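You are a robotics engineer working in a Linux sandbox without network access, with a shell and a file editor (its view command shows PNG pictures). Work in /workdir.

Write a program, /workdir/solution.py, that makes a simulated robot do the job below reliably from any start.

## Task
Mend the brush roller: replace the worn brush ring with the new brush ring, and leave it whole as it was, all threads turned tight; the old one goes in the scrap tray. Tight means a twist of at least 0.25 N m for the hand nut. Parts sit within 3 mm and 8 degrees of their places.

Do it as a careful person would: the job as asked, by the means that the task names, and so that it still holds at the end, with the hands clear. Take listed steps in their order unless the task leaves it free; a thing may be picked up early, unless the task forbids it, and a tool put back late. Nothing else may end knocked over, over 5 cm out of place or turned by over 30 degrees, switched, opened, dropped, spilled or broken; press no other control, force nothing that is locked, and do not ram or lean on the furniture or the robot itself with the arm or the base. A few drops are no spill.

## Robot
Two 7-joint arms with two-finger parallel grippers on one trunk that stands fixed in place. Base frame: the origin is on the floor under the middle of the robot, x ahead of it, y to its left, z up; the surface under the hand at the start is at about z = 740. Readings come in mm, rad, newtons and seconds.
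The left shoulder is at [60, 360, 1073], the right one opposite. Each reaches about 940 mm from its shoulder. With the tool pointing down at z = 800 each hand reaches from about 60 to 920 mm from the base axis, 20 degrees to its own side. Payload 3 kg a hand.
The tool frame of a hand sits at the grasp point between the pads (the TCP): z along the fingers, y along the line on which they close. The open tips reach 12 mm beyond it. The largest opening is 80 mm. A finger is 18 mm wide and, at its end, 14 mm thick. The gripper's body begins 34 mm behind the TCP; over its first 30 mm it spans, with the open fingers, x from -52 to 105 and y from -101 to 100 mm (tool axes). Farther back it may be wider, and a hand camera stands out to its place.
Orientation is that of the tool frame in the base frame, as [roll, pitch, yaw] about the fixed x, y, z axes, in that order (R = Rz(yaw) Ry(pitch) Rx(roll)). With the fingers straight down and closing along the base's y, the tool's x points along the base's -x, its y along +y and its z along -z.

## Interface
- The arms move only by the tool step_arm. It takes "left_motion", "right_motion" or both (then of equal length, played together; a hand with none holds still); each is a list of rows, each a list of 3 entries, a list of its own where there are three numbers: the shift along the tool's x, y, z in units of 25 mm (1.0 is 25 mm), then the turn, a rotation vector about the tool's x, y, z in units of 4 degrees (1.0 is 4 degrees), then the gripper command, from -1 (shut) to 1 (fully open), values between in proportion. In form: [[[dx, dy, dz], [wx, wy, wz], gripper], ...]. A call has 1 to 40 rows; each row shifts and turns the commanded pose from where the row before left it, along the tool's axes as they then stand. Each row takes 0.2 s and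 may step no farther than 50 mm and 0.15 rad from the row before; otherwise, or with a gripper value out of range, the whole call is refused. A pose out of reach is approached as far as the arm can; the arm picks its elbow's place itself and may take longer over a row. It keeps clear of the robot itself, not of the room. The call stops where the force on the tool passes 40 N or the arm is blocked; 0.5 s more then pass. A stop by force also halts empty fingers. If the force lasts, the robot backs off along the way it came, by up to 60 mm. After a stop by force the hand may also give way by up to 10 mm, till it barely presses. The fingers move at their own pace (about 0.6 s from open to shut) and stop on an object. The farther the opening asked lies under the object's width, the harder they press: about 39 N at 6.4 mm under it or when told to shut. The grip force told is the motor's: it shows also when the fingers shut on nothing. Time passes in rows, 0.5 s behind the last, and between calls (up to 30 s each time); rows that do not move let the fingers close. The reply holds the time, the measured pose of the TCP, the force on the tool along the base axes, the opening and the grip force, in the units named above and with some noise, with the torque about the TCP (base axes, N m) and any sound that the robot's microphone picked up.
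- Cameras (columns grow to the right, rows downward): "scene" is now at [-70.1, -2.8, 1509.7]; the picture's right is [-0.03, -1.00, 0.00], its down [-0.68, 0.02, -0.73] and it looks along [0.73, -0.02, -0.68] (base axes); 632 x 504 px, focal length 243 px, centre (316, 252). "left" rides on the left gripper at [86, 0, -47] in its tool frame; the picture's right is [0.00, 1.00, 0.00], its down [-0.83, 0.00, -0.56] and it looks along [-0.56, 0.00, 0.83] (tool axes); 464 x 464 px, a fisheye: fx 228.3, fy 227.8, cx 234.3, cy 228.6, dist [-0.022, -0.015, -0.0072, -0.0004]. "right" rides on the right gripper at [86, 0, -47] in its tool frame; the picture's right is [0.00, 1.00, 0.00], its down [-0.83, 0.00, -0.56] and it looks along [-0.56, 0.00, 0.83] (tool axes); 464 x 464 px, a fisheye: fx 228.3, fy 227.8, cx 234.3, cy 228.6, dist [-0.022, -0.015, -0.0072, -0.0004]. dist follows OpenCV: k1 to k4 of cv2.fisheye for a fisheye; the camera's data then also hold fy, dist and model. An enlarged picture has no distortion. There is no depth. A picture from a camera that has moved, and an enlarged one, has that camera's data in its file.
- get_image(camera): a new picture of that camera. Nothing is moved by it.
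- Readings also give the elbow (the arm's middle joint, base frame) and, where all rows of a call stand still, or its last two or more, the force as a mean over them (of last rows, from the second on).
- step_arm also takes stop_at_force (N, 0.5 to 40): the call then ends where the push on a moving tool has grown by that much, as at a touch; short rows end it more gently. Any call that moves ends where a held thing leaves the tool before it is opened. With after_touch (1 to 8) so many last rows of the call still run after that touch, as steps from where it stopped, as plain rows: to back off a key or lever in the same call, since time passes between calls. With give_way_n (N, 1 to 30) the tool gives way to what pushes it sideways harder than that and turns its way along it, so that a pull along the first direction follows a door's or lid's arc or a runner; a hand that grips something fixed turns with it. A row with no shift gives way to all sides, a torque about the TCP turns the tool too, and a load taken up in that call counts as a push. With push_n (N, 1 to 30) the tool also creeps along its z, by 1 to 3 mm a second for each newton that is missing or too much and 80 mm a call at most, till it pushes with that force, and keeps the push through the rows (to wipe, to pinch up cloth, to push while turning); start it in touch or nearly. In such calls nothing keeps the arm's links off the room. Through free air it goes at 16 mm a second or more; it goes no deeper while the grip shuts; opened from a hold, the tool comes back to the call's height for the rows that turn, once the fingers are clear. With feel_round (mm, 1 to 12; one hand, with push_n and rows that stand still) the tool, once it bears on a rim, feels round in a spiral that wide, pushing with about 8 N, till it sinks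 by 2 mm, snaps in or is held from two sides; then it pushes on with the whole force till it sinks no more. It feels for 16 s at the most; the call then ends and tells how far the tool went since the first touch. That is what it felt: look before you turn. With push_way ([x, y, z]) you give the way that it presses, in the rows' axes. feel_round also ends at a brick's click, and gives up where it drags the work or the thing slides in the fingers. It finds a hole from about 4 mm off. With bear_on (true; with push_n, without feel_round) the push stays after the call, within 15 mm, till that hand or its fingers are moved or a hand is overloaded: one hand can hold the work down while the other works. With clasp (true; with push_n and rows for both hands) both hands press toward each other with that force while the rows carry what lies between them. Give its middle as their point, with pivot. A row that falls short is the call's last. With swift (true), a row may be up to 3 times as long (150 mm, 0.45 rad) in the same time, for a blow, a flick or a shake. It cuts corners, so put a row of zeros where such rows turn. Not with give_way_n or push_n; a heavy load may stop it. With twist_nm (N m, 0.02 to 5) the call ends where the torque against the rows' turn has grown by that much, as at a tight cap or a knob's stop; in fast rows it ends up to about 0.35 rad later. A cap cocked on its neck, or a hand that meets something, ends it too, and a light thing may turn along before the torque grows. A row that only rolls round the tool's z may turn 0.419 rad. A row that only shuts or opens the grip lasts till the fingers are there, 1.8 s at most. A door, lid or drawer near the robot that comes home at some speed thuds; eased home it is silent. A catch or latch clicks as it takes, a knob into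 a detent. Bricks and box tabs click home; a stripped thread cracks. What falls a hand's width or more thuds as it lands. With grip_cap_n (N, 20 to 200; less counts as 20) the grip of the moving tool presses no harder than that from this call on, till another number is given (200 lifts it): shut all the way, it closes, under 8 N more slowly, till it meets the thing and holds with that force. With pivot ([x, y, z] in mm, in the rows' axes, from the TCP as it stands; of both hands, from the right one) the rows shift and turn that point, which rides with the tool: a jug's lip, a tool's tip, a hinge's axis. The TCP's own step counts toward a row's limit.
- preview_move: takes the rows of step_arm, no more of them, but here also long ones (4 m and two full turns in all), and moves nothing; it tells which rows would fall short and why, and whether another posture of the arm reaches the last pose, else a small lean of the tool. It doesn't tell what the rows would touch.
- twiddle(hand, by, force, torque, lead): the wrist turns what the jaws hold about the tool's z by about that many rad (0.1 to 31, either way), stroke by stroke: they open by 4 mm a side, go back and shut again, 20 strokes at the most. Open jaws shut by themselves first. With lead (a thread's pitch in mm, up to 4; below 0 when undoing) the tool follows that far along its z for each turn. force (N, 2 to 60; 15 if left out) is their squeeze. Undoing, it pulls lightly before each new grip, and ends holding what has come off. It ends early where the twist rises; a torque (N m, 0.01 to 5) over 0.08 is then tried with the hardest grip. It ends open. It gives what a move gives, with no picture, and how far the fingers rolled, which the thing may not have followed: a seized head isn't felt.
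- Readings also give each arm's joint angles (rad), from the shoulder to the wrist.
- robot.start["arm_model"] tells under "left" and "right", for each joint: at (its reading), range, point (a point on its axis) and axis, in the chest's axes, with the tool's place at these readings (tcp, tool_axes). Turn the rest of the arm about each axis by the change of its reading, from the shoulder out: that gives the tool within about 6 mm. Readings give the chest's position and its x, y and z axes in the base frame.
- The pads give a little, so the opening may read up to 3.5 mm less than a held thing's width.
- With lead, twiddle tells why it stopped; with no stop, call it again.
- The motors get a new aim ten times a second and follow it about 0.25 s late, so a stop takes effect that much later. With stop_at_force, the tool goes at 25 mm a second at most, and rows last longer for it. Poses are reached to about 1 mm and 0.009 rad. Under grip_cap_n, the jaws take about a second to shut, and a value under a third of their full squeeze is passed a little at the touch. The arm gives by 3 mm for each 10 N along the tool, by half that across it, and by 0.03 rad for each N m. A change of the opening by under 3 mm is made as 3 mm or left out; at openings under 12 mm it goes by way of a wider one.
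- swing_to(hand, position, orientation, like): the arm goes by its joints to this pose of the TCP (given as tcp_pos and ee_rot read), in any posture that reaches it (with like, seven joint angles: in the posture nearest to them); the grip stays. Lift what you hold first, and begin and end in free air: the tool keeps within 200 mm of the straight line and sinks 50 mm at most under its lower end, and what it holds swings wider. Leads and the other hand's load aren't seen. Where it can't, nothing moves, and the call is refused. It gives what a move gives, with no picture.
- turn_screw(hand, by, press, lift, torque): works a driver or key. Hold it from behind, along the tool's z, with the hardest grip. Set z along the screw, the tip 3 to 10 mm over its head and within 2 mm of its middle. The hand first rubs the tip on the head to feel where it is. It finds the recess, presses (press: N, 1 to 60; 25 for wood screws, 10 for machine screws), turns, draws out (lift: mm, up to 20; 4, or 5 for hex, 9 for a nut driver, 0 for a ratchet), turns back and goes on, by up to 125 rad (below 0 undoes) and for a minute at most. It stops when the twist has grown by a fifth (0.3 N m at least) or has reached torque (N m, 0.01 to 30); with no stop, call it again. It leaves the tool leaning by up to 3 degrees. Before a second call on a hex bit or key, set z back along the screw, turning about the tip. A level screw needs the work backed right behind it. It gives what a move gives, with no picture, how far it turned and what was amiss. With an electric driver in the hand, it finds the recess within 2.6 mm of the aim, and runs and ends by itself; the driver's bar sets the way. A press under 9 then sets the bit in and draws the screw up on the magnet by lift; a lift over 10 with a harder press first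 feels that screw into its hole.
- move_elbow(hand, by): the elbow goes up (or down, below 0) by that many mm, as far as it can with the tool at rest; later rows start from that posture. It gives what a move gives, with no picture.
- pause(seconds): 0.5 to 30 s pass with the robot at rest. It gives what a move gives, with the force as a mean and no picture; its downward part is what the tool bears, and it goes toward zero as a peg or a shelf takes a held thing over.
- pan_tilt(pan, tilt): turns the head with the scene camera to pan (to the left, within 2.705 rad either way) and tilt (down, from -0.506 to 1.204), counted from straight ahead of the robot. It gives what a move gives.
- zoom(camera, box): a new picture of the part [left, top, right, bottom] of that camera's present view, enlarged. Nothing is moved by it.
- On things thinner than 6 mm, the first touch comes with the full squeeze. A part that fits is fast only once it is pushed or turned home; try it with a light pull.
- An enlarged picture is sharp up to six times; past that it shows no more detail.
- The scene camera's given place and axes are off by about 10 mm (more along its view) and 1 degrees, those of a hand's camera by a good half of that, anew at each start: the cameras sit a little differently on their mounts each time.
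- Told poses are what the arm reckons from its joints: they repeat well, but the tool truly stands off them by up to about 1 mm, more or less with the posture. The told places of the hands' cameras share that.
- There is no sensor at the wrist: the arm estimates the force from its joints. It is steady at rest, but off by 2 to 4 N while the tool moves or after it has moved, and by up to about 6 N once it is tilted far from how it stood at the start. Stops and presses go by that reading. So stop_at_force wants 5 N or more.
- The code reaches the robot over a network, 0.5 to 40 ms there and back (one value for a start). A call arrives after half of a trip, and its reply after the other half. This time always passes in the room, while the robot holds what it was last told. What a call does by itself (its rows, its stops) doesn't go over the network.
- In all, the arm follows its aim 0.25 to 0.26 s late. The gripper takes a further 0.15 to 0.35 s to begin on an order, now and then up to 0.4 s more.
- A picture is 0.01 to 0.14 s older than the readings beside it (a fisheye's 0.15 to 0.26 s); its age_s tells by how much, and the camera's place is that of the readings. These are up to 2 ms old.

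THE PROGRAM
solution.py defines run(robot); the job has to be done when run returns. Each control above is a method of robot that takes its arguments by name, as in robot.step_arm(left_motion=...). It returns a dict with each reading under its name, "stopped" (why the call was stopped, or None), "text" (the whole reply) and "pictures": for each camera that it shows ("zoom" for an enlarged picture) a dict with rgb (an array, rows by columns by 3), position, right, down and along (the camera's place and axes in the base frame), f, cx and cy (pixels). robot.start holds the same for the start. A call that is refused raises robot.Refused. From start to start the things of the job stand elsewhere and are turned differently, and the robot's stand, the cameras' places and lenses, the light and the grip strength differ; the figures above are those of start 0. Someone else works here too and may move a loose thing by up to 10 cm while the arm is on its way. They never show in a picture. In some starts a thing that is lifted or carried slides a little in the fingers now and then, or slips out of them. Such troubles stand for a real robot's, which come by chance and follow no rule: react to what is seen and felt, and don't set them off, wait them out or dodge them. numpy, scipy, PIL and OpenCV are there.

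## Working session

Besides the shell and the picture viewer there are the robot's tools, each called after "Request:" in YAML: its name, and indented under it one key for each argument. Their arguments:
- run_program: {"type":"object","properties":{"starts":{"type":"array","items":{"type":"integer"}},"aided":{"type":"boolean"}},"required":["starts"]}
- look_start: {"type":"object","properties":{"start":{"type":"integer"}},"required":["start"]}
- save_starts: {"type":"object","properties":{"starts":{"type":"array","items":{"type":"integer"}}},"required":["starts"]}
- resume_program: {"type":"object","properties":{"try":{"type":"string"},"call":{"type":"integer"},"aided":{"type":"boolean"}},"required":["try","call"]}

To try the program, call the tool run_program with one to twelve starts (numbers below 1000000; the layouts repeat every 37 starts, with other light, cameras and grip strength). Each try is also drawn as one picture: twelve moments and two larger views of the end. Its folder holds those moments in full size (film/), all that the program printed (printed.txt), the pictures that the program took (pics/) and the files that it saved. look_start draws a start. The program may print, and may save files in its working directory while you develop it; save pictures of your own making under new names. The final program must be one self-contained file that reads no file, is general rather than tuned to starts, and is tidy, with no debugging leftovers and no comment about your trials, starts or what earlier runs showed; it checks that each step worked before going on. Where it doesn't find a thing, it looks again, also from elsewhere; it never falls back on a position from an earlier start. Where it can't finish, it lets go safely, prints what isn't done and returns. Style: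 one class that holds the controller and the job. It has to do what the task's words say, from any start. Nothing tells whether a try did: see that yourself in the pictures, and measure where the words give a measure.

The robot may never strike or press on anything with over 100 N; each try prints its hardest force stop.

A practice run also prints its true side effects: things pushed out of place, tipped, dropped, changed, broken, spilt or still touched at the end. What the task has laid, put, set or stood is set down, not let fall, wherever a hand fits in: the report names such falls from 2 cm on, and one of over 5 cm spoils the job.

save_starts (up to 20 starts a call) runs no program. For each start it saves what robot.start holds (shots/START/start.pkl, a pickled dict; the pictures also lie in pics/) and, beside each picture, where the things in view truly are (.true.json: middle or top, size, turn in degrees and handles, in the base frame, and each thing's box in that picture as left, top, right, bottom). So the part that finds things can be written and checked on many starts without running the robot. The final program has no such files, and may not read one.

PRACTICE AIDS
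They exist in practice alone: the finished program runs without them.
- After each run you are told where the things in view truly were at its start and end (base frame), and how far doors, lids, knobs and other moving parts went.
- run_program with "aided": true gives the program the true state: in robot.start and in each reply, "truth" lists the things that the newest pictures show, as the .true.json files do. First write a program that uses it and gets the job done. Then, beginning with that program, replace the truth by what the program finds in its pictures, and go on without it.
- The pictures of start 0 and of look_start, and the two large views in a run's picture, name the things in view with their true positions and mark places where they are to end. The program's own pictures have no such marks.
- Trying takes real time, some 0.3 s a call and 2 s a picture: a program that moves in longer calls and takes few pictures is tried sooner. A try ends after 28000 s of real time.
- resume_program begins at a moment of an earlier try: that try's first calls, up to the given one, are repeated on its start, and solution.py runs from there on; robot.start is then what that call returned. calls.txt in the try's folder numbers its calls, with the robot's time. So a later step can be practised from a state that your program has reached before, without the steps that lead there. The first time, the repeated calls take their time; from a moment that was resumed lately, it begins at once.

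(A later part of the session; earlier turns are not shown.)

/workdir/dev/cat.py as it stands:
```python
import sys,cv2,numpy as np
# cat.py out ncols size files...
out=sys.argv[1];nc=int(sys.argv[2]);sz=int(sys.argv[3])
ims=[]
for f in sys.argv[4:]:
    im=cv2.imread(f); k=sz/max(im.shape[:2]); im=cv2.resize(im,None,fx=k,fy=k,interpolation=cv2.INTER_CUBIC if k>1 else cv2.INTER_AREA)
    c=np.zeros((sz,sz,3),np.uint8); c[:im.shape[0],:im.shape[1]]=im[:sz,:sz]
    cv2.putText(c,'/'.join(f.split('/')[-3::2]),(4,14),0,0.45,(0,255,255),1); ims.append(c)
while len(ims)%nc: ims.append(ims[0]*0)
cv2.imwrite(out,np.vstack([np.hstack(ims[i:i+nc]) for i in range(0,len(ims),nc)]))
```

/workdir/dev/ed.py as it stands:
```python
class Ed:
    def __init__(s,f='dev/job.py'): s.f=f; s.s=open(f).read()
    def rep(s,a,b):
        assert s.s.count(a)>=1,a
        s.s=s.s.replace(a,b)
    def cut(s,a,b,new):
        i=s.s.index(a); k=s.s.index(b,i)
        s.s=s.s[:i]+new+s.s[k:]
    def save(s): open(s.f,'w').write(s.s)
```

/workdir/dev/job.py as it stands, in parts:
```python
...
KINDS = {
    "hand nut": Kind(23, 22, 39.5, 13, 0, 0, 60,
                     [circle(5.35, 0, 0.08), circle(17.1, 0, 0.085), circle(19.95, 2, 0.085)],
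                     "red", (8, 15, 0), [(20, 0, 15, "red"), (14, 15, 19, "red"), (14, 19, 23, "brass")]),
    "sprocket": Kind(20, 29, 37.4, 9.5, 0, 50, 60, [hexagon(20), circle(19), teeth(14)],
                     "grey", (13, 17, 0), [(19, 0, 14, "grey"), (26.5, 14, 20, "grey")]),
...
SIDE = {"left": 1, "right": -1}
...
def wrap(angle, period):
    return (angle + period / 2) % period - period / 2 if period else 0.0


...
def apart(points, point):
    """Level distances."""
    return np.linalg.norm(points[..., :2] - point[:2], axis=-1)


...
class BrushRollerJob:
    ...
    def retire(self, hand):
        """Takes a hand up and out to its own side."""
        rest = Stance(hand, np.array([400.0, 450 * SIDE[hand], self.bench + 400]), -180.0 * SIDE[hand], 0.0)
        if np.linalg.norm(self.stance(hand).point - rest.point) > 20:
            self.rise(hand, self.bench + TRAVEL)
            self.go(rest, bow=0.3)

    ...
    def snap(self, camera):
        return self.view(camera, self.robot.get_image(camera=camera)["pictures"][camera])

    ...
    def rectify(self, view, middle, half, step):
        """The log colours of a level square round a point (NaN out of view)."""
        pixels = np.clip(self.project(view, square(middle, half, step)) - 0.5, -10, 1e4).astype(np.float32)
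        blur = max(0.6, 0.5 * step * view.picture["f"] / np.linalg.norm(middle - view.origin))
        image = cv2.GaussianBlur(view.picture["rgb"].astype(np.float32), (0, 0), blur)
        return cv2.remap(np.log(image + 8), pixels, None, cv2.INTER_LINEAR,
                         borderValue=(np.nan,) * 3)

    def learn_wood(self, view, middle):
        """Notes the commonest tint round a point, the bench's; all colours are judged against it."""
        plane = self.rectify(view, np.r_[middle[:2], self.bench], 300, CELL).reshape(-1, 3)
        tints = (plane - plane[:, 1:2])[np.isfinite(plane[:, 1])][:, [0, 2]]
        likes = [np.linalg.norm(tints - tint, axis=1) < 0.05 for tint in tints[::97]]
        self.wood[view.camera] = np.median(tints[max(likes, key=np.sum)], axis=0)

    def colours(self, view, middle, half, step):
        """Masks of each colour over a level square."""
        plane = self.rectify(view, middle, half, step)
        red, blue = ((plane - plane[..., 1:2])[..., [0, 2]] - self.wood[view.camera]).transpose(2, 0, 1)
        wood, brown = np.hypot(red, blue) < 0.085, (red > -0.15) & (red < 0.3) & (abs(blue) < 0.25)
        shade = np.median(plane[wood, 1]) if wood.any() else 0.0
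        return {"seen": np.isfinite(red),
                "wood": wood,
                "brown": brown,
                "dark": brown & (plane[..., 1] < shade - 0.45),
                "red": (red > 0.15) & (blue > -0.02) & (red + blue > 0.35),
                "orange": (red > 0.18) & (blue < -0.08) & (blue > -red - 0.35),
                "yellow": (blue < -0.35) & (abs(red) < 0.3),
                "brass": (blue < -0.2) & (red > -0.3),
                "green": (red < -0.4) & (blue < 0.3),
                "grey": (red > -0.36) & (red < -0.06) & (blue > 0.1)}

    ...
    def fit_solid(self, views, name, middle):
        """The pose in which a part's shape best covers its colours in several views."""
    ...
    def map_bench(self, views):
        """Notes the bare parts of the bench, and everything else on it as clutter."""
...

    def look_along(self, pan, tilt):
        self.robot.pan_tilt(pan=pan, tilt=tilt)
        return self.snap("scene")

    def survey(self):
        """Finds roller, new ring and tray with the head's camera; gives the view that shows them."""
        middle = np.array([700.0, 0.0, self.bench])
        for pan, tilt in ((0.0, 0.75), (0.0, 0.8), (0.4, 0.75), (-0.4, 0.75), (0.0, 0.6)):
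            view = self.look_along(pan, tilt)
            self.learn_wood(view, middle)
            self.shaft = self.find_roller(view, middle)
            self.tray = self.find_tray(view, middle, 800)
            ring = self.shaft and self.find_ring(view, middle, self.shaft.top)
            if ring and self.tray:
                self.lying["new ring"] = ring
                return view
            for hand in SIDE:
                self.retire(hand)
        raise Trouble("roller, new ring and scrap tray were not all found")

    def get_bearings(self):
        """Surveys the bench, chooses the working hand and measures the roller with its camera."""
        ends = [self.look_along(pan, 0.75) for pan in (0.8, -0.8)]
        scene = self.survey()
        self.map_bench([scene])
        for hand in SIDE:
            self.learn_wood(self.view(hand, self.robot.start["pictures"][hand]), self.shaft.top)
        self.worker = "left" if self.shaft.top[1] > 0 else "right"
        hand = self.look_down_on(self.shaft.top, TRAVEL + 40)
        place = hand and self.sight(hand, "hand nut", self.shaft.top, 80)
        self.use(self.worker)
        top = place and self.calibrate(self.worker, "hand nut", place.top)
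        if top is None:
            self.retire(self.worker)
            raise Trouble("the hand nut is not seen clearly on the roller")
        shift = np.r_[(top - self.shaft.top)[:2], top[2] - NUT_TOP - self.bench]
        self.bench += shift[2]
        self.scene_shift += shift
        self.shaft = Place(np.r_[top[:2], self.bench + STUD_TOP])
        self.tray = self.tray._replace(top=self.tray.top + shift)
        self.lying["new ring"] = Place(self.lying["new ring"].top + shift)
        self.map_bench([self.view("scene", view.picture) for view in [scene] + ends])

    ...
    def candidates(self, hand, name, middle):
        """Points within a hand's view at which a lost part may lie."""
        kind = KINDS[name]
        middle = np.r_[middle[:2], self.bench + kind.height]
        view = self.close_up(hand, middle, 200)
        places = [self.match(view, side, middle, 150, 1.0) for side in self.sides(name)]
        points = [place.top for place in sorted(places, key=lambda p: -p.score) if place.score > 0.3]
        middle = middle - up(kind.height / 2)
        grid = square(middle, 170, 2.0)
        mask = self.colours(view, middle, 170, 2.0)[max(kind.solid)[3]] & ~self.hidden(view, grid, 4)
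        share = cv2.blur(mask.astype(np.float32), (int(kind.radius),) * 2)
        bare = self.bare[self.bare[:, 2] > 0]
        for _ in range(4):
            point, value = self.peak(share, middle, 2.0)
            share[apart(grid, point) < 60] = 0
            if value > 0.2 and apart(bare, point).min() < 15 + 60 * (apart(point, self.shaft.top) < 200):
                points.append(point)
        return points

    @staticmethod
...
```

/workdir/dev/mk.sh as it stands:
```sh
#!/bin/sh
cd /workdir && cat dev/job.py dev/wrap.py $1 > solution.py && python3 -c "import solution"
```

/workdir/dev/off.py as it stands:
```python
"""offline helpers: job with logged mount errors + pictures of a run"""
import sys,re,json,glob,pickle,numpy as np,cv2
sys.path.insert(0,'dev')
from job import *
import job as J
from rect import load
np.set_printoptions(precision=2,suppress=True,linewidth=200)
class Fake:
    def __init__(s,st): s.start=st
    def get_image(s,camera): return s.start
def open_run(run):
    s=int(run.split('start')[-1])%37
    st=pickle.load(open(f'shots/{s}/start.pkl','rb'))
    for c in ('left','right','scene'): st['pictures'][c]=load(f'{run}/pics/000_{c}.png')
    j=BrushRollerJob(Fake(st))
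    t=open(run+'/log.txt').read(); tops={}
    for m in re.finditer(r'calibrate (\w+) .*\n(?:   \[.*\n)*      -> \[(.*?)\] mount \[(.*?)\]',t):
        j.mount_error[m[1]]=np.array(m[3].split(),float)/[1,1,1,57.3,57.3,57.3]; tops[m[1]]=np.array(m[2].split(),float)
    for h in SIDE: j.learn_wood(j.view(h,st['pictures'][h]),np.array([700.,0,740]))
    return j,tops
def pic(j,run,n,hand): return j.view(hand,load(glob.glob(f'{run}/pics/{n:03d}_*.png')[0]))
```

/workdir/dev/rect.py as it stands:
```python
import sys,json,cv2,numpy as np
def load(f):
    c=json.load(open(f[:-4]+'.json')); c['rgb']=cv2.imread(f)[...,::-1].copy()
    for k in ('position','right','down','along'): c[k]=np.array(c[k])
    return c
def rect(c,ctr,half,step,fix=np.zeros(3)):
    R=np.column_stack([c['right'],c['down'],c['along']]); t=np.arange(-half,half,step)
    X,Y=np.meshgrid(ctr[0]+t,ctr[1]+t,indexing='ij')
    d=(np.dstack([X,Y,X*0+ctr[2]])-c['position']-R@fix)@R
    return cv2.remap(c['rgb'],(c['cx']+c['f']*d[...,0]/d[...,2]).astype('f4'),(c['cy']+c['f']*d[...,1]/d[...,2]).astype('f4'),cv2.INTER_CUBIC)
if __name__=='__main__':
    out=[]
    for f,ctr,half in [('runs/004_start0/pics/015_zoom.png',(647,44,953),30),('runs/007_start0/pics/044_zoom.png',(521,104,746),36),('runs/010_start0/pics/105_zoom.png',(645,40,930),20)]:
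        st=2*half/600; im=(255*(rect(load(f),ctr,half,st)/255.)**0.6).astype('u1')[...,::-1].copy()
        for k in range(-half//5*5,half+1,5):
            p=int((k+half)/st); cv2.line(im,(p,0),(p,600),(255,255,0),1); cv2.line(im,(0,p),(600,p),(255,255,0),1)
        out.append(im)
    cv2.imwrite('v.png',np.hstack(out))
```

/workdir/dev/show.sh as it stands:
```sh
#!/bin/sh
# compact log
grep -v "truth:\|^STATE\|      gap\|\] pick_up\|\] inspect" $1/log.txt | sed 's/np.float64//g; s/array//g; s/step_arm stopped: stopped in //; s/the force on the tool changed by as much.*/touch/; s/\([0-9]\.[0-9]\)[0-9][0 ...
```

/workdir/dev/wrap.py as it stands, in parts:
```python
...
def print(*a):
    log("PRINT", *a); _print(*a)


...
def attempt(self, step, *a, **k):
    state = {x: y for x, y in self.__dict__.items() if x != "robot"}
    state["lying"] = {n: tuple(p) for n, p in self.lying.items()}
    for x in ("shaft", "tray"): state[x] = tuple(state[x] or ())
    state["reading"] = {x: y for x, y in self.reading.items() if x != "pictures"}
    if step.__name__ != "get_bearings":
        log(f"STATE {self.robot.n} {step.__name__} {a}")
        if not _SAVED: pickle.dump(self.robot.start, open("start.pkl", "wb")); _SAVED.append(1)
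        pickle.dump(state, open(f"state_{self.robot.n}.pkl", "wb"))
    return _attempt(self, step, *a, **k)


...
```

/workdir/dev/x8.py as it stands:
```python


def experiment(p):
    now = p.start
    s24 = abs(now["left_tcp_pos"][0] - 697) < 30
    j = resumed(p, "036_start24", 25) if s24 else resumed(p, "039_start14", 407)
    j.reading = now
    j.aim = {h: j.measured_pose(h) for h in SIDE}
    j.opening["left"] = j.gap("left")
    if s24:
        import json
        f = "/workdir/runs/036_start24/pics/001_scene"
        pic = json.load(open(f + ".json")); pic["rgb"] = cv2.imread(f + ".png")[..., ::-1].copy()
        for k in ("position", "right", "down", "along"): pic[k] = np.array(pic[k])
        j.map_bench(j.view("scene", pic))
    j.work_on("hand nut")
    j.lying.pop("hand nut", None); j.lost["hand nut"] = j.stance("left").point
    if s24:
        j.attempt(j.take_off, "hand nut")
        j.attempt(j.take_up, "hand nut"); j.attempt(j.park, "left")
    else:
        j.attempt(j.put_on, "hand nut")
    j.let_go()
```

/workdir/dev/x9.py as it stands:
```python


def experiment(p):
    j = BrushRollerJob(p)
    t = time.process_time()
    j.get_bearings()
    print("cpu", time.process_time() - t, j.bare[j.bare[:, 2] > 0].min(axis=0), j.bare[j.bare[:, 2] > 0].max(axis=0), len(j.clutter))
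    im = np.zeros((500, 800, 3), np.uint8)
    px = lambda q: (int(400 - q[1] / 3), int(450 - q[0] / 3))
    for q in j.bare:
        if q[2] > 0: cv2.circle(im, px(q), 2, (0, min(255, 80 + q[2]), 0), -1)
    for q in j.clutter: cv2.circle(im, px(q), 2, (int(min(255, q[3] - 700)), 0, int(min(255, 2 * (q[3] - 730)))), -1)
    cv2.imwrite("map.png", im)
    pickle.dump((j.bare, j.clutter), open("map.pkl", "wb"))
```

```bash
cd /workdir && ls runs/043_start24/pics | grep png | head -8; python3 dev/cat.py v.png 3 520 runs/043_start{24,17,2}/map.png $(ls runs/043_start24/pics/*_scene.png | tail -3)
```

```text
000_left.png
000_right.png
000_scene.png
002_scene.png
004_scene.png
006_scene.png
010_zoom.png
011_zoom.png
```

View /workdir/v.png

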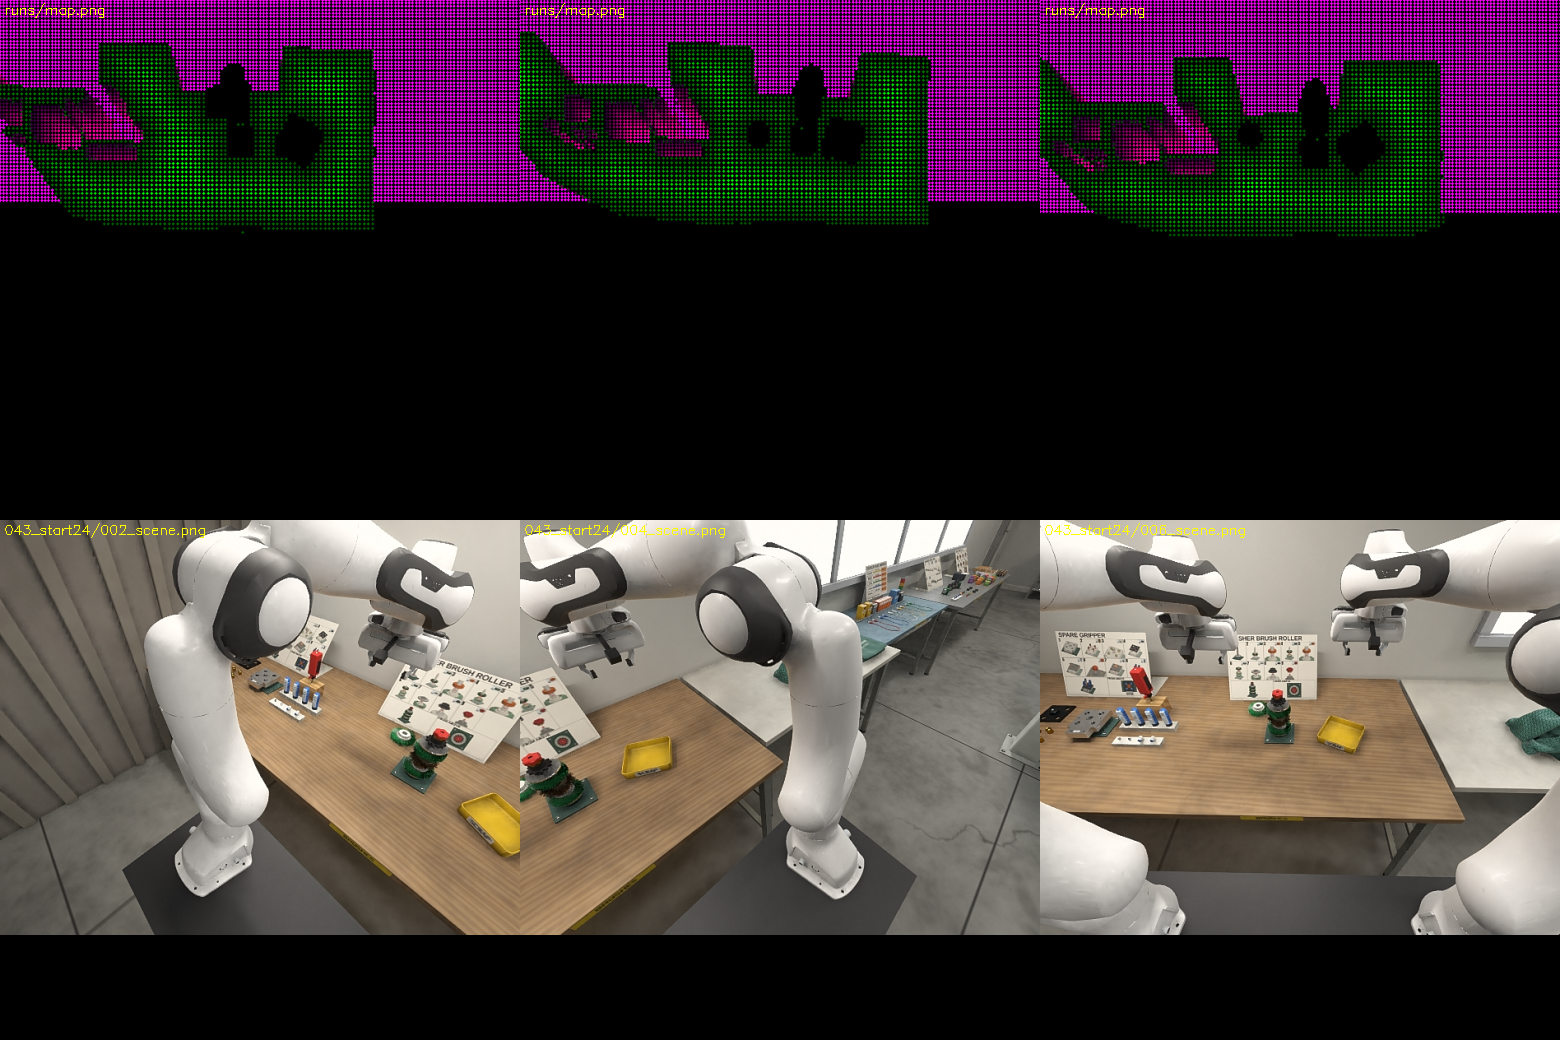

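```bash
cd /workdir && python3 - <<'E'
import sys; sys.path.insert(0,'dev')
from ed import Ed
e=Ed()
e.rep('''    def look_along(self, pan, tilt):
        self.robot.pan_tilt(pan=pan, tilt=tilt)
        return self.snap("scene")

''','')
e.rep('''            view = self.look_along(pan, tilt)
''','''            self.robot.pan_tilt(pan=pan, tilt=tilt)
            view = self.snap("scene")
''')
e.rep('''        ends = [self.look_along(pan, 0.75) for pan in (0.8, -0.8)]
        scene = self.survey()
        self.map_bench([scene])
        for hand in SIDE:
            self.learn_wood(self.view(hand, self.robot.start["pictures"][hand]), self.shaft.top)
''','''        views = [self.survey()] + [self.view(hand, self.robot.start["pictures"][hand]) for hand in SIDE]
        self.map_bench(views[:1])
        for view in views[1:]:
            self.learn_wood(view, self.shaft.top)
''')
e.rep('''self.map_bench([self.view("scene", view.picture) for view in [scene] + ends])''','''self.map_bench([self.view(view.camera, view.picture) for view in views])''')
e.save()
E
sh dev/mk.sh dev/x9.py
```

```text
(no output)
```

Request:
run_program:
  starts: [24,17,2]
  aided: true

```text
start 24: the program ran to its end; ended at 46 s after 26 calls; force stops 0; side effects: none; picture: runs/044_start24/film.png
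truly, at the start (base frame, mm): brush ring middle [697.0, 90.0, 790.0], turned -90.0 degrees; brush ring middle [849.0, 200.0, 756.0], turned 81.0 degrees; brush ring middle [697.0, 90.0, 878.0], turned -90.0 degrees; end disc middle [697.0, 90.0, 902.0], turned -90.0 degrees; sprocket middle [697.0, 90.0, 920.0], turned -90.0 degrees; hand nut middle [697.0, 90.0, 941.0], turned -90.0 degrees; worn brush ring middle [697.0, 90.0, 834.0], turned -90.0 degrees; scrap tray top [685.0, -164.0, 744.0], turned -116.0 degrees; scrap tray middle [685.0, -164.0, 757.0], turned -116.0 degrees; soft finger middle [716.0, 558.0, 797.0], turned -90.0 degrees
truly, at the end (base frame, mm): brush ring middle [697.0, 90.0, 790.0], turned -90.0 degrees; spacer middle [697.0, 90.0, 812.0], turned -90.0 degrees; brush ring middle [849.0, 200.0, 756.0], turned 81.0 degrees; brush ring middle [697.0, 90.0, 878.0], turned -90.0 degrees; end disc middle [697.0, 90.0, 902.0], turned -90.0 degrees; sprocket middle [697.0, 90.0, 920.0], turned -90.0 degrees; hand nut middle [697.0, 90.0, 941.0], turned -90.0 degrees; worn brush ring middle [697.0, 90.0, 834.0], turned -90.0 degrees; scrap tray top [685.0, -164.0, 744.0], turned -116.0 degrees; leaflet middle [1025.0, 142.0, 873.0], turned -87.0 degrees; scrap tray middle [685.0, -164.0, 757.0], turned -116.0 degrees
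cpu 10.972784754 [ 276.8 -520.     4. ] [1516.8 1200.   234.2] 10589
END 26 calls, clock 45.6 cpu 11

start 17: the program ran to its end; ended at 45 s after 26 calls; force stops 0; side effects: none; picture: runs/044_start17/film.png
truly, at the start (base frame, mm): brush ring middle [697.0, -110.0, 790.0], turned -90.0 degrees; brush ring middle [709.0, 93.0, 756.0], turned -62.0 degrees; brush ring middle [697.0, -110.0, 878.0], turned -90.0 degrees; end disc middle [697.0, -110.0, 902.0], turned -90.0 degrees; sprocket middle [697.0, -110.0, 920.0], turned -90.0 degrees; hand nut middle [697.0, -110.0, 941.0], turned -90.0 degrees; worn brush ring middle [697.0, -110.0, 834.0], turned -90.0 degrees; scrap tray top [682.0, -290.0, 744.0], turned -103.0 degrees; soft finger middle [716.0, 358.0, 797.0], turned -90.0 degrees; air elbow middle [621.0, 382.0, 764.0], turned -90.0 degrees; electric cross screwdriver middle [816.0, 460.0, 899.0], turned -90.0 degrees; soft finger middle [716.0, 416.0, 797.0], turned -90.0 degrees; air elbow middle [621.0, 430.0, 764.0], turned -90.0 degrees
truly, at the end (base frame, mm): brush ring middle [697.0, -110.0, 790.0], turned -90.0 degrees; brush ring middle [709.0, 93.0, 756.0], turned -62.0 degrees; brush ring middle [697.0, -110.0, 878.0], turned -90.0 degrees; end disc middle [697.0, -110.0, 902.0], turned -90.0 degrees; sprocket middle [697.0, -110.0, 920.0], turned -90.0 degrees; hand nut middle [697.0, -110.0, 941.0], turned -90.0 degrees; worn brush ring middle [697.0, -110.0, 834.0], turned -90.0 degrees; scrap tray top [682.0, -290.0, 744.0], turned -103.0 degrees; scrap tray middle [682.0, -290.0, 757.0], turned -103.0 degrees; leaflet middle [1010.0, -109.0, 873.0], turned -90.0 degrees; air elbow middle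 [621.0, 430.0, 764.0], turned -90.0 degrees; air elbow middle [621.0, 382.0, 764.0], turned -90.0 degrees
cpu 10.87745572 [ 318.2 -680.     4. ] [1178.2 1200.   197.3] 10158
END 26 calls, clock 45.1 cpu 11

start 2: the program ran to its end; ended at 47 s after 28 calls; force stops 0; side effects: none; picture: runs/044_start2/film.png
truly, at the start (base frame, mm): brush ring middle [647.0, -60.0, 790.0], turned -90.0 degrees; brush ring middle [721.0, 229.0, 756.0], turned -131.0 degrees; brush ring middle [647.0, -60.0, 878.0], turned -90.0 degrees; end disc middle [647.0, -60.0, 902.0], turned -90.0 degrees; sprocket middle [647.0, -60.0, 920.0], turned -90.0 degrees; hand nut middle [647.0, -60.0, 941.0], turned -90.0 degrees; worn brush ring middle [647.0, -60.0, 834.0], turned -90.0 degrees; scrap tray top [653.0, -269.0, 744.0], turned -56.0 degrees; scrap tray middle [653.0, -269.0, 757.0], turned -56.0 degrees
truly, at the end (base frame, mm): brush ring middle [647.0, -60.0, 790.0], turned -90.0 degrees; brush ring middle [721.0, 229.0, 756.0], turned -131.0 degrees; brush ring middle [647.0, -60.0, 878.0], turned -90.0 degrees; end disc middle [647.0, -60.0, 902.0], turned -90.0 degrees; sprocket middle [647.0, -60.0, 920.0], turned -90.0 degrees; hand nut middle [647.0, -60.0, 941.0], turned -90.0 degrees; worn brush ring middle [647.0, -60.0, 834.0], turned -90.0 degrees; scrap tray top [653.0, -269.0, 744.0], turned -56.0 degrees; scrap tray middle [653.0, -269.0, 757.0], turned -56.0 degrees; leaflet middle [942.0, 47.0, 873.0], turned -85.0 degrees; air elbow middle [571.0, 432.0, 764.0], turned -90.0 degrees; air elbow middle [571.0, 480.0, 764.0], turned -90.0 degrees; soft finger middle [666.0, 466.0, 797.0], turned -90.0 degrees; soft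 finger middle [666.0, 408.0, 797.0], turned -90.0 degrees; screw and elbow holder middle [577.0, 500.0, 748.0], turned -90.0 degrees; soft finger middle [666.0, 524.0, 797.0], turned -90.0 degrees
cpu 11.260491795 [ 266.3 -660.     4. ] [1086.3 1200.   204. ] 10365
END 28 calls, clock 46.6 cpu 12
```

```bash
cd /workdir && python3 dev/cat.py v.png 3 520 runs/044_start{24,17,2}/map.png runs/044_start{24,17,2}/pics/000_left.png
```

```text
(no output)
```

View /workdir/v.png

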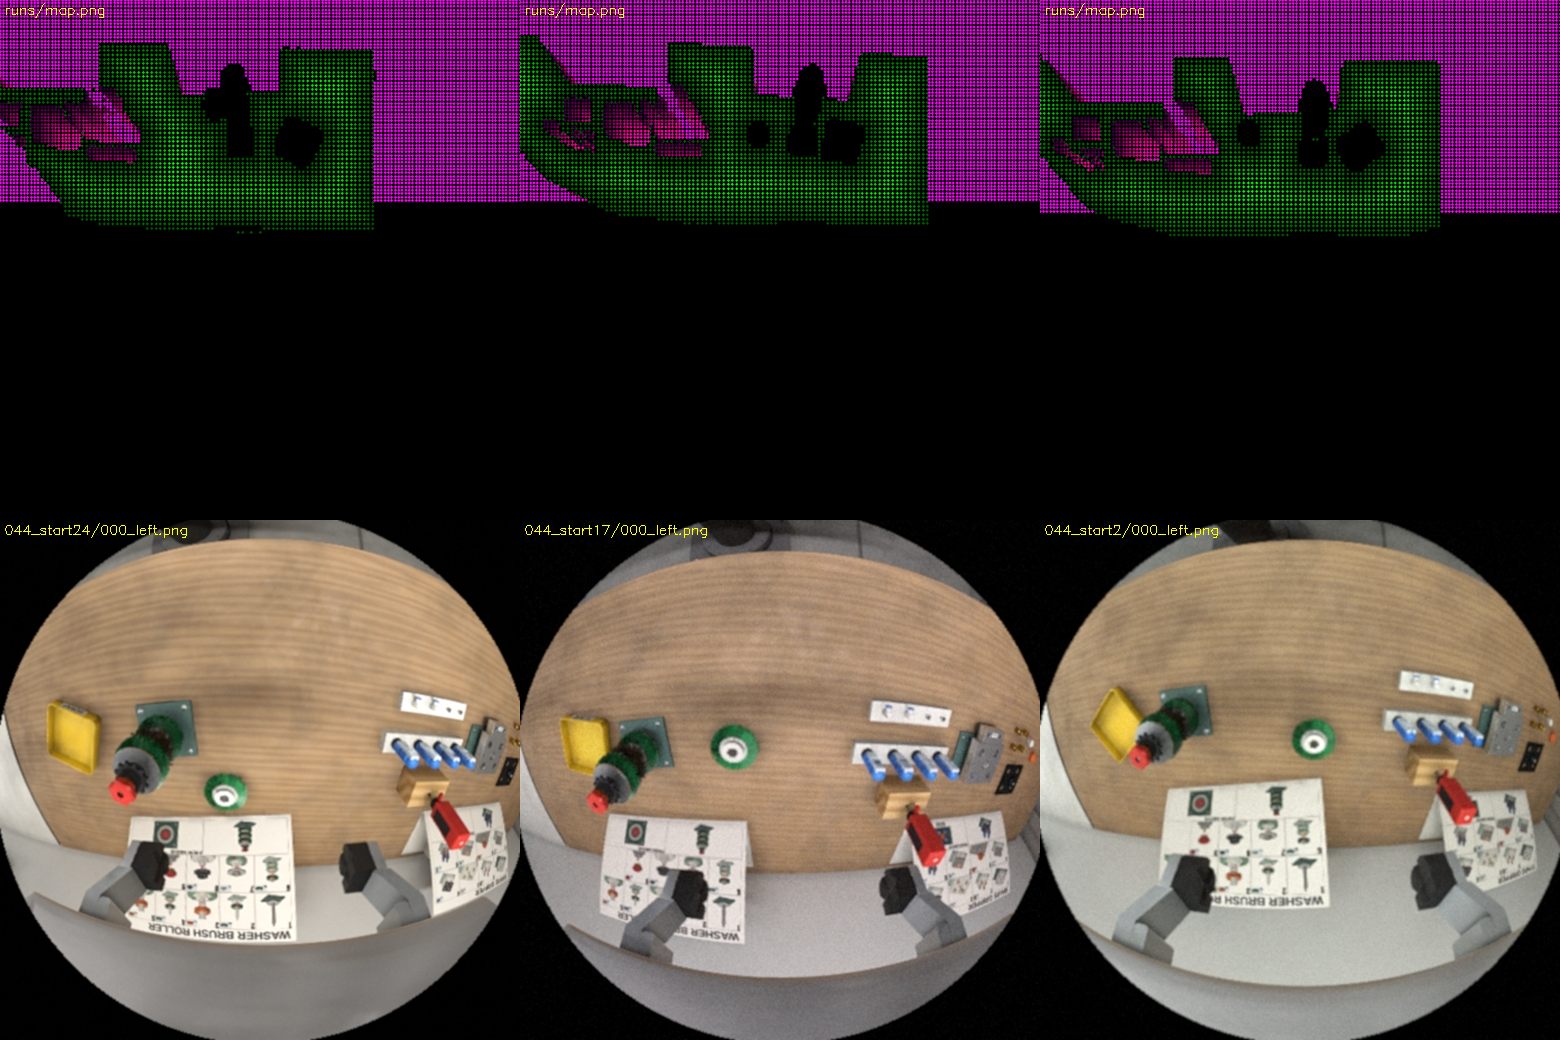

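```bash
cd /workdir && python3 - <<'E'
import sys; sys.path.insert(0,'dev')
from ed import Ed
e=Ed()
e.rep('''        views = [self.survey()] + [self.view(hand, self.robot.start["pictures"][hand]) for hand in SIDE]
        self.map_bench(views[:1])
        for view in views[1:]:
            self.learn_wood(view, self.shaft.top)
''','''        views = [self.survey()]
        self.map_bench(views)
        for hand in SIDE:
            self.learn_wood(self.view(hand, self.robot.start["pictures"][hand]), self.shaft.top)
            self.retire(hand)
            views.append(self.snap(hand))
''')
e.rep("np.array([400.0, 450 * SIDE[hand], self.bench + 400])","np.array([400.0, 520 * SIDE[hand], self.bench + 400])")
e.save()
E
sh dev/mk.sh dev/x9.py
```

```text
(no output)
```

Request:
run_program:
  starts: [24,17]
  aided: true

```text
start 24: the program ran to its end; ended at 52 s after 29 calls; force stops 0; side effects: none; picture: runs/045_start24/film.png
truly, at the start (base frame, mm): brush ring middle [697.0, 90.0, 790.0], turned -90.0 degrees; brush ring middle [849.0, 200.0, 756.0], turned 81.0 degrees; brush ring middle [697.0, 90.0, 878.0], turned -90.0 degrees; end disc middle [697.0, 90.0, 902.0], turned -90.0 degrees; sprocket middle [697.0, 90.0, 920.0], turned -90.0 degrees; hand nut middle [697.0, 90.0, 941.0], turned -90.0 degrees; worn brush ring middle [697.0, 90.0, 834.0], turned -90.0 degrees; scrap tray top [685.0, -164.0, 744.0], turned -116.0 degrees; scrap tray middle [685.0, -164.0, 757.0], turned -116.0 degrees; soft finger middle [716.0, 558.0, 797.0], turned -90.0 degrees
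truly, at the end (base frame, mm): brush ring middle [697.0, 90.0, 790.0], turned -90.0 degrees; spacer middle [697.0, 90.0, 812.0], turned -90.0 degrees; brush ring middle [849.0, 200.0, 756.0], turned 81.0 degrees; brush ring middle [697.0, 90.0, 878.0], turned -90.0 degrees; end disc middle [697.0, 90.0, 902.0], turned -90.0 degrees; sprocket middle [697.0, 90.0, 920.0], turned -90.0 degrees; hand nut middle [697.0, 90.0, 941.0], turned -90.0 degrees; worn brush ring middle [697.0, 90.0, 834.0], turned -90.0 degrees; scrap tray top [685.0, -164.0, 744.0], turned -116.0 degrees; leaflet middle [1025.0, 142.0, 873.0], turned -87.0 degrees; scrap tray middle [685.0, -164.0, 757.0], turned -116.0 degrees
cpu 10.794005854 [ 276.7 -520.     4. ] [1516.7 1200.   234.2] 10405
END 29 calls, clock 52.1 cpu 11

start 17: the program ran to its end; ended at 51 s after 29 calls; force stops 0; side effects: none; picture: runs/045_start17/film.png
truly, at the start (base frame, mm): brush ring middle [697.0, -110.0, 790.0], turned -90.0 degrees; brush ring middle [709.0, 93.0, 756.0], turned -62.0 degrees; brush ring middle [697.0, -110.0, 878.0], turned -90.0 degrees; end disc middle [697.0, -110.0, 902.0], turned -90.0 degrees; sprocket middle [697.0, -110.0, 920.0], turned -90.0 degrees; hand nut middle [697.0, -110.0, 941.0], turned -90.0 degrees; worn brush ring middle [697.0, -110.0, 834.0], turned -90.0 degrees; scrap tray top [682.0, -290.0, 744.0], turned -103.0 degrees; soft finger middle [716.0, 358.0, 797.0], turned -90.0 degrees; air elbow middle [621.0, 382.0, 764.0], turned -90.0 degrees; electric cross screwdriver middle [816.0, 460.0, 899.0], turned -90.0 degrees; soft finger middle [716.0, 416.0, 797.0], turned -90.0 degrees; air elbow middle [621.0, 430.0, 764.0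], turned -90.0 degrees
truly, at the end (base frame, mm): brush ring middle [697.0, -110.0, 790.0], turned -90.0 degrees; spacer middle [697.0, -110.0, 812.0], turned -90.0 degrees; brush ring middle [709.0, 93.0, 756.0], turned -62.0 degrees; spacer middle [697.0, -110.0, 856.0], turned -90.0 degrees; brush ring middle [697.0, -110.0, 878.0], turned -90.0 degrees; end disc middle [697.0, -110.0, 902.0], turned -90.0 degrees; sprocket middle [697.0, -110.0, 920.0], turned -90.0 degrees; hand nut middle [697.0, -110.0, 941.0], turned -90.0 degrees; worn brush ring middle [697.0, -110.0, 834.0], turned -90.0 degrees; scrap tray top [682.0, -290.0, 744.0], turned -103.0 degrees; scrap tray middle [682.0, -290.0, 757.0], turned -103.0 degrees; leaflet middle [1010.0, -109.0, 873.0], turned -90.0 degrees; air elbow middle [621.0, 430.0, 764.0], turned -90.0 degrees
cpu 10.573245227000001 [ 318.2 -680.     4. ] [1178.2 1200.   197.3] 10064
END 29 calls, clock 51.1 cpu 11
```

```bash
cd /workdir && python3 dev/cat.py v.png 2 520 runs/045_start{24,17}/map.png $(ls runs/045_start24/pics/*_left.png | tail -1) $(ls runs/045_start24/pics/*_right.png | tail -1)
```

```text
(no output)
```

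View /workdir/v.png

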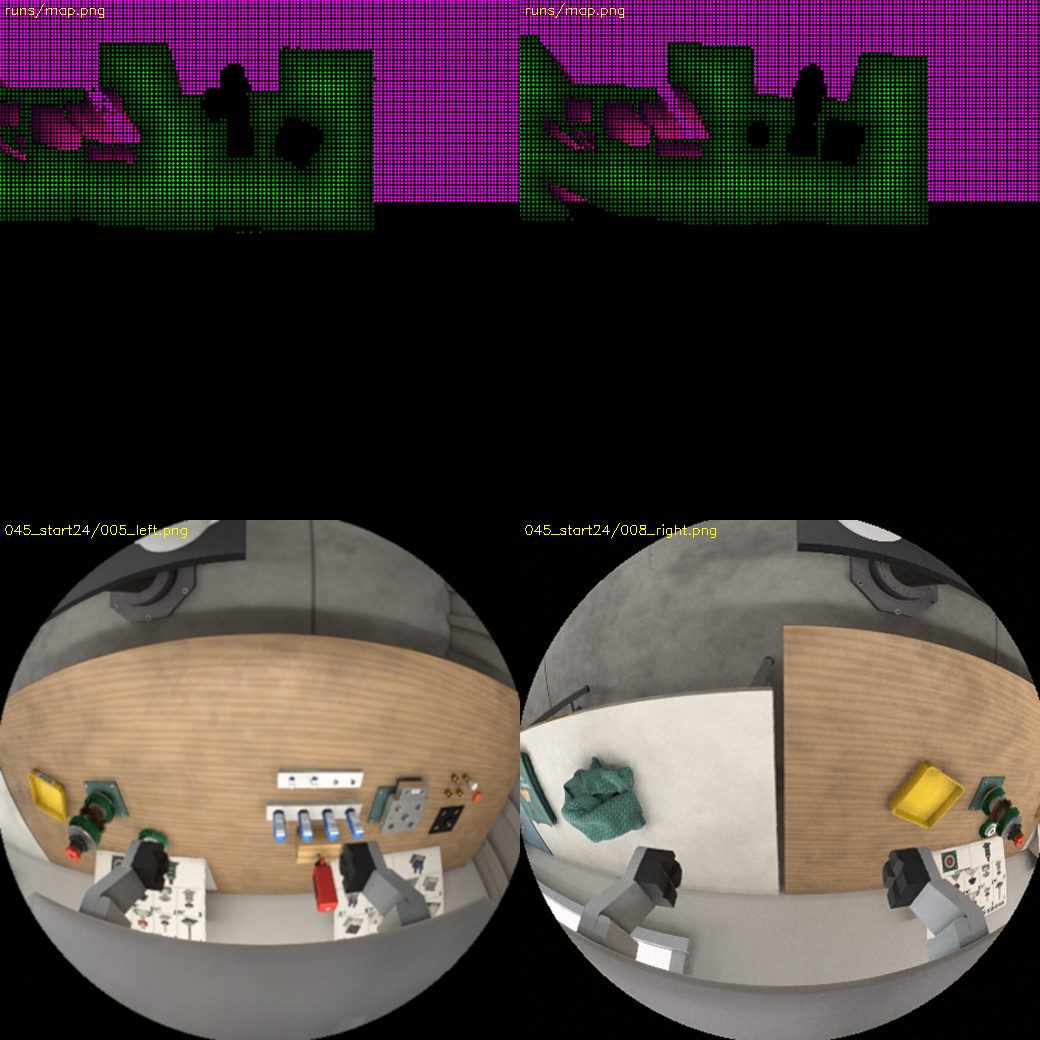

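```bash
cd /workdir && python3 - <<'E'
import re
t=open('dev/x8.py').read()
a=t.index('        import json'); b=t.index('    j.work_on')
t=t[:a]+'        j.bare, j.clutter = pickle.load(open("/workdir/runs/045_start24/map.pkl", "rb"))\n'+t[b:]
open('dev/x8.py','w').write(t)
E
sh dev/mk.sh dev/x8.py
```

```text
(no output)
```

Request:
resume_program:
  try: "runs/036_start24"
  call: 38
  aided: true

```text
start 24: the program ran to its end; ended at 600 s after 121 calls; force stops 0; side effects: hand nut is still touched; picture: runs/046_start24/film.png
truly, at the start (base frame, mm): brush ring middle [697.0, 90.0, 790.0], turned -90.0 degrees; brush ring middle [849.0, 200.0, 756.0], turned 81.0 degrees; brush ring middle [697.0, 90.0, 878.0], turned -90.0 degrees; end disc middle [697.0, 90.0, 902.0], turned -90.0 degrees; sprocket middle [697.0, 90.0, 920.0], turned -90.0 degrees; hand nut middle [697.0, 90.0, 941.0], turned -90.0 degrees; worn brush ring middle [697.0, 90.0, 834.0], turned -90.0 degrees; scrap tray top [685.0, -164.0, 744.0], turned -116.0 degrees; scrap tray middle [685.0, -164.0, 757.0], turned -116.0 degrees; soft finger middle [716.0, 558.0, 797.0], turned -90.0 degrees
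truly, at the end (base frame, mm): brush ring middle [697.0, 90.0, 790.0], turned -90.0 degrees; spacer middle [697.0, 90.0, 812.0], turned -90.0 degrees; brush ring middle [849.0, 200.0, 756.0], turned 81.0 degrees; spacer middle [697.0, 90.0, 856.0], turned -90.0 degrees; brush ring middle [697.0, 90.0, 878.0], turned -90.0 degrees; end disc middle [697.0, 90.0, 902.0], turned -90.0 degrees; sprocket middle [697.0, 90.0, 920.0], turned -90.0 degrees; hand nut middle [499.0, 103.0, 752.0], turned 167.0 degrees; worn brush ring middle [697.0, 90.0, 834.0], turned -90.0 degrees; scrap tray top [685.0, -164.0, 744.0], turned -116.0 degrees; scrap tray middle [685.0, -164.0, 757.0], turned -116.0 degrees
truly, parts that move: way bar (green end pushed in: it drives in; red: o slides from -5 (shut) to 5 (open) mm: 5 at the start, 5 to 5 on the way, 5 at the end; electric cross screwdriver shaft turns from 0 (shut) to 360 (open) degrees: -0 at the start, -0 to -0 on the way, -0 at the end
t(p)
                                  ~~~~~~~~~~^^^
  File "solution.py", line 1542, in experiment
    j.attempt(j.take_up, "hand nut"); j.attempt(j.park, "left")
                                      ~~~~~~~~~^^^^^^^^^^^^^^^^
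  File "solution.py", line 1491, in attempt
    pickle.dump(state, open(f"state_{self.robot.n}.pkl", "wb"))
    ~~~~~~~~~~~^^^^^^^^^^^^^^^^^^^^^^^^^^^^^^^^^^^^^^^^^^^^^^^^
_pickle.PicklingError: Can't pickle <class '<run_path>.Hold'>: import of module '<run_path>' failed

END 146 calls, clock 599.9 cpu 43
```

```bash
cd /workdir && sh dev/show.sh runs/046_start24 170 | grep -v "^ -> \[\] cpu" | tail -n +30 | head -70
```

```text
[82 t=439] candidates right hand nut [ 516.9 -449.4 1001.8]
[85 t=448] candidates left hand nut [ 516.9 630.6 1001.8]
[88 t=461] candidates right hand nut [ 876.9 -449.4 1001.8]
[91 t=472] candidates right hand nut [ 336.9 -449.4 1001.8]
[94 t=481] candidates left hand nut [ 336.9 630.6 1001.8]
[96 t=489] candidates left hand nut [ 696.9 810.6 1001.8]
[98 t=497] candidates left hand nut [ 516.9 810.6 1001.8]
[100 t=501] candidates left hand nut [ 336.9 810.6 1001.8]
[103 t=512] candidates left hand nut [ 696.9 990.6 1001.8]
 -> [([ 628.9, 1043.6, 762.8])] cpu 1.1
[104 t=512] examine hand nut [ 628.9 1043.6 762.8]
[105 t=515] sight left hand nut [ 628.9 1043.6 762.8] 30 xyzwt
 -> None; true (([ 539. , 1026. , 772.5]), 88.0, 90)
[106 t=515] sight left upturned hand nut [ 628.9 1043.6 762.8] 30 xyzwt
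 -> [ 628.4 1043.8 760.6] yaw -8.5 tilt [ 9.6 -28.4] score 0.40 ERR [ 89.4 17.8 -11.9] yawerr -6.5 truetilt 90 cpu 0.2 share 0.67
 -> False cpu 0.8
[108 t=520] candidates left hand nut [ 516.9 990.6 1001.8]
 -> [([ 628.9, 1042.6, 762.8]), ([ 537.9, 1025.6, 762.8]), ([ 526.9, 1024.6, 751.3])] cpu 1.1
[109 t=520] examine hand nut [ 537.9 1025.6 762.8]
[111 t=524] sight left hand nut [ 537.9 1025.6 762.8] 30 xyzwt
 -> None; true (([ 539. , 1026. , 772.5]), 88.0, 90)
[112 t=524] sight left upturned hand nut [ 537.9 1025.6 762.8] 30 xyzwt
 -> None; true (([ 539. , 1026. , 772.5]), 88.0, 90)
[122 t=537] fit_solid hand nut [ 537.9 1025.6 762.8]
 -> Place(top=([ 528.4, 1023.3, 755.4]), yaw=0.0, tilt=([ 6.2, -103.1]), score=(0.4)) cpu 3.2
 -> True cpu 4.0
[122 t=537] stand_up hand nut
[122 t=537] grasp hand nut left -176.5 -33.2 -103.2
[128 t=556] park left
[128 t=556] set_down [496.7 100. 762.8] left -116.5 55.0
 [133 t=574] row 7 (left hand): touch
[137 t=579] sight left hand nut [496.7 100. 762.8]
 -> [499.2 102.6 762.8] yaw 16.6 tilt [0. 0.] score 1.04 ERR [ 0.2 -0.4 0.3] yawerr -0.4 truetilt 0 cpu 0.2 share 1.00
[138 t=579] take_off hand nut
[141 t=590] sight left hand nut [499.2 102.6 762.8]
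 -> [499. 102.9 762.8] yaw 17.0 tilt [0. 0.] score 0.89 ERR [-0. -0.1 0.3] yawerr 0.0 truetilt 0 cpu 0.2 share 1.00
[142 t=590] grasp hand nut left -162.9 0
PRINT t(p)
 ~~~~~~~~~~^^^
 File "solution.py", line 1542, in experiment
 j.attempt(j.take_up, "hand nut"); j.attempt(j.park, "left")
 ~~~~~~~~~^^^^^^^^^^^^^^^^
 File "solution.py", line 1491, in attempt
 pickle.dump(state, open(f"state_{self.robot.n}.pkl", "wb"))
 ~~~~~~~~~~~^^^^^^^^^^^^^^^^^^^^^^^^^^^^^^^^^^^^^^^^^^^^^^^^
_pickle.PicklingError: Can't pickle <class '<run_path>.Hold'>: import of module '<run_path>' failed

PRINT END 146 calls, clock 599.9 cpu 43
```

```bash
cd /workdir && grep -h -A1 "fit_solid" runs/0[234]*/log.txt | grep -v "^--" | sed 's/np.float64//g; s/array//g' | paste - - | sed 's/  */ /g; s/\[[0-9]* t=[0-9]*\] fit_solid//' | cut -c1-170; ls runs/046_start24/pics | grep png | tail -12
```

```text
 hand nut [529.5 81.7 763.7]	 -> Place(top=([530.1, 76. , 760.5]), yaw=0.0, tilt=([ 36.4, -94.4]), score=(0.5971223021582733)) cpu 3.6
 hand nut [ 386.7 -214.2 763. ]	 -> Place(top=([ 387.5, -196.3, 759. ]), yaw=0.0, tilt=([-99.7, 3.6]), score=(0.5776892430278885)) cpu 3.1
 spacer [ 386.7 -220.2 752. ]	 -> Place(top=([ 386.6, -214. , 764. ]), yaw=0.0, tilt=([87.7, -2.1]), score=(0.9367745122252408)) cpu 3.0
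 hand nut [ 386.7 -222.2 763. ]	 -> Place(top=([ 388. , -203.1, 760.2]), yaw=0.0, tilt=([-101.2, 3.2]), score=(0.5239512049985123)) cpu 3.2
 hand nut [ 708.7 -241.5 762.8]	 -> Place(top=([ 688.9, -222.9, 788.3]), yaw=0.0, tilt=([-158.4, 54. ]), score=(-0.015514532600157109)) cpu 4.6
 hand nut [579.9 113.8 763. ]	 -> Place(top=([581.2, 126.2, 758.7]), yaw=0.0, tilt=([-90.7, 39.6]), score=(0.5018610421836228)) cpu 4.1
 hand nut [ 537.9 1025.6 762.8]	 -> Place(top=([ 528.4, 1023.3, 755.4]), yaw=0.0, tilt=([ 6.2, -103.1]), score=(0.47916067835584936)) cpu 3.2
136_zoom.png
139_zoom.png
142_zoom.png
143_zoom.png
145_zoom.png
148_zoom.png
149_zoom.png
152_zoom.png
155_zoom.png
158_zoom.png
176_zoom.png
180_zoom.png
```

```bash
cd /workdir && cat > /tmp/t.py <<'E'
import sys; sys.path.insert(0,'dev')
from off import *
j,_=open_run('runs/036_start24'); run='runs/046_start24'
top=np.array([537.9,1025.6,762.8])
V=[pic(j,run,n,'left') for n in (145,148,149,152,155,158)]
rows=[[],[]]
for v in V:
    pl=j.rectify(v,top,40,0.33); m=j.colours(v,top,40,0.33)
    rows[0].append(np.nan_to_num(np.exp(pl)-8)[...,::-1].clip(0,255).astype('u1'))
    rows[1].append(np.dstack([m['wood']*80,m['brass']*255,m['red']*255]).astype('u1'))
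cv2.imwrite('v.png',np.vstack([np.hstack(r) for r in rows]))
for solid in ([(20, 0, 15, "red"), (14, 15, 19, "red"), (14, 19, 23, "brass")],[(20, 0, 15, "red"), (14, 15, 23, "brass")],[(19.5, 1, 14, "red"), (14, 16, 23, "brass")],[(19.5, 0, 16, "red"), (14, 16, 23, "brass")]):
    KINDS['hand nut']=KINDS['hand nut']._replace(solid=solid)
    print(j.fit_solid(V[2:],'hand nut',top))
E
python3 /tmp/t.py
```

```text
Place(top=array([ 528.36, 1023.28,  754.76]), yaw=0.0, tilt=array([   6.71, -101.52]), score=np.float64(0.4883616830796777))
Place(top=array([ 528.12, 1024.26,  757.59]), yaw=0.0, tilt=array([ -2.55, -90.86]), score=np.float64(0.7402728650833754))
Place(top=array([ 527.68, 1025.71,  763.03]), yaw=0.0, tilt=array([ -5.94, -90.43]), score=np.float64(0.7986093226886428))
Place(top=array([ 527.23, 1024.89,  758.2 ]), yaw=0.0, tilt=array([ -1.26, -91.32]), score=np.float64(0.698497580850522))
```

View /workdir/v.png

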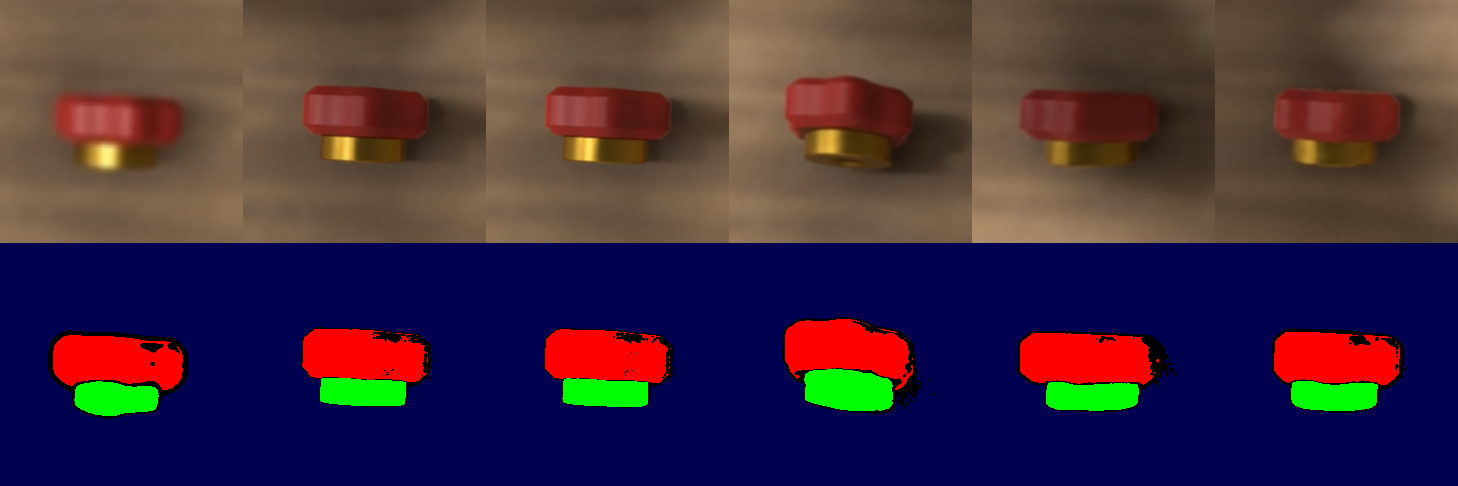

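```bash
cd /workdir && python3 - <<'E'
import sys; sys.path.insert(0,'dev')
from ed import Ed
e=Ed()
e.rep('''[(20, 0, 15, "red"), (14, 15, 19, "red"), (14, 19, 23, "brass")]''','''[(20, 0, 15, "red"), (14, 15, 23, "brass")]''')
e.rep('(red > 0.15) & (blue > -0.02) & (red + blue > 0.35)','(red > 0.15) & (blue > -0.1) & (red + blue > 0.35)')
e.rep('''                points.append(point)
        return points
''','''                points.append(point)
        return [point for point in points if apart(self.clutter, point).min(initial=np.inf) > 10]
''')
e.save()
e=Ed('dev/wrap.py')
e.rep('''    state["reading"] =''','''    state["held"] = {}
    state["reading"] =''')
e.save()
E
sh dev/mk.sh
```

```text
(no output)
```

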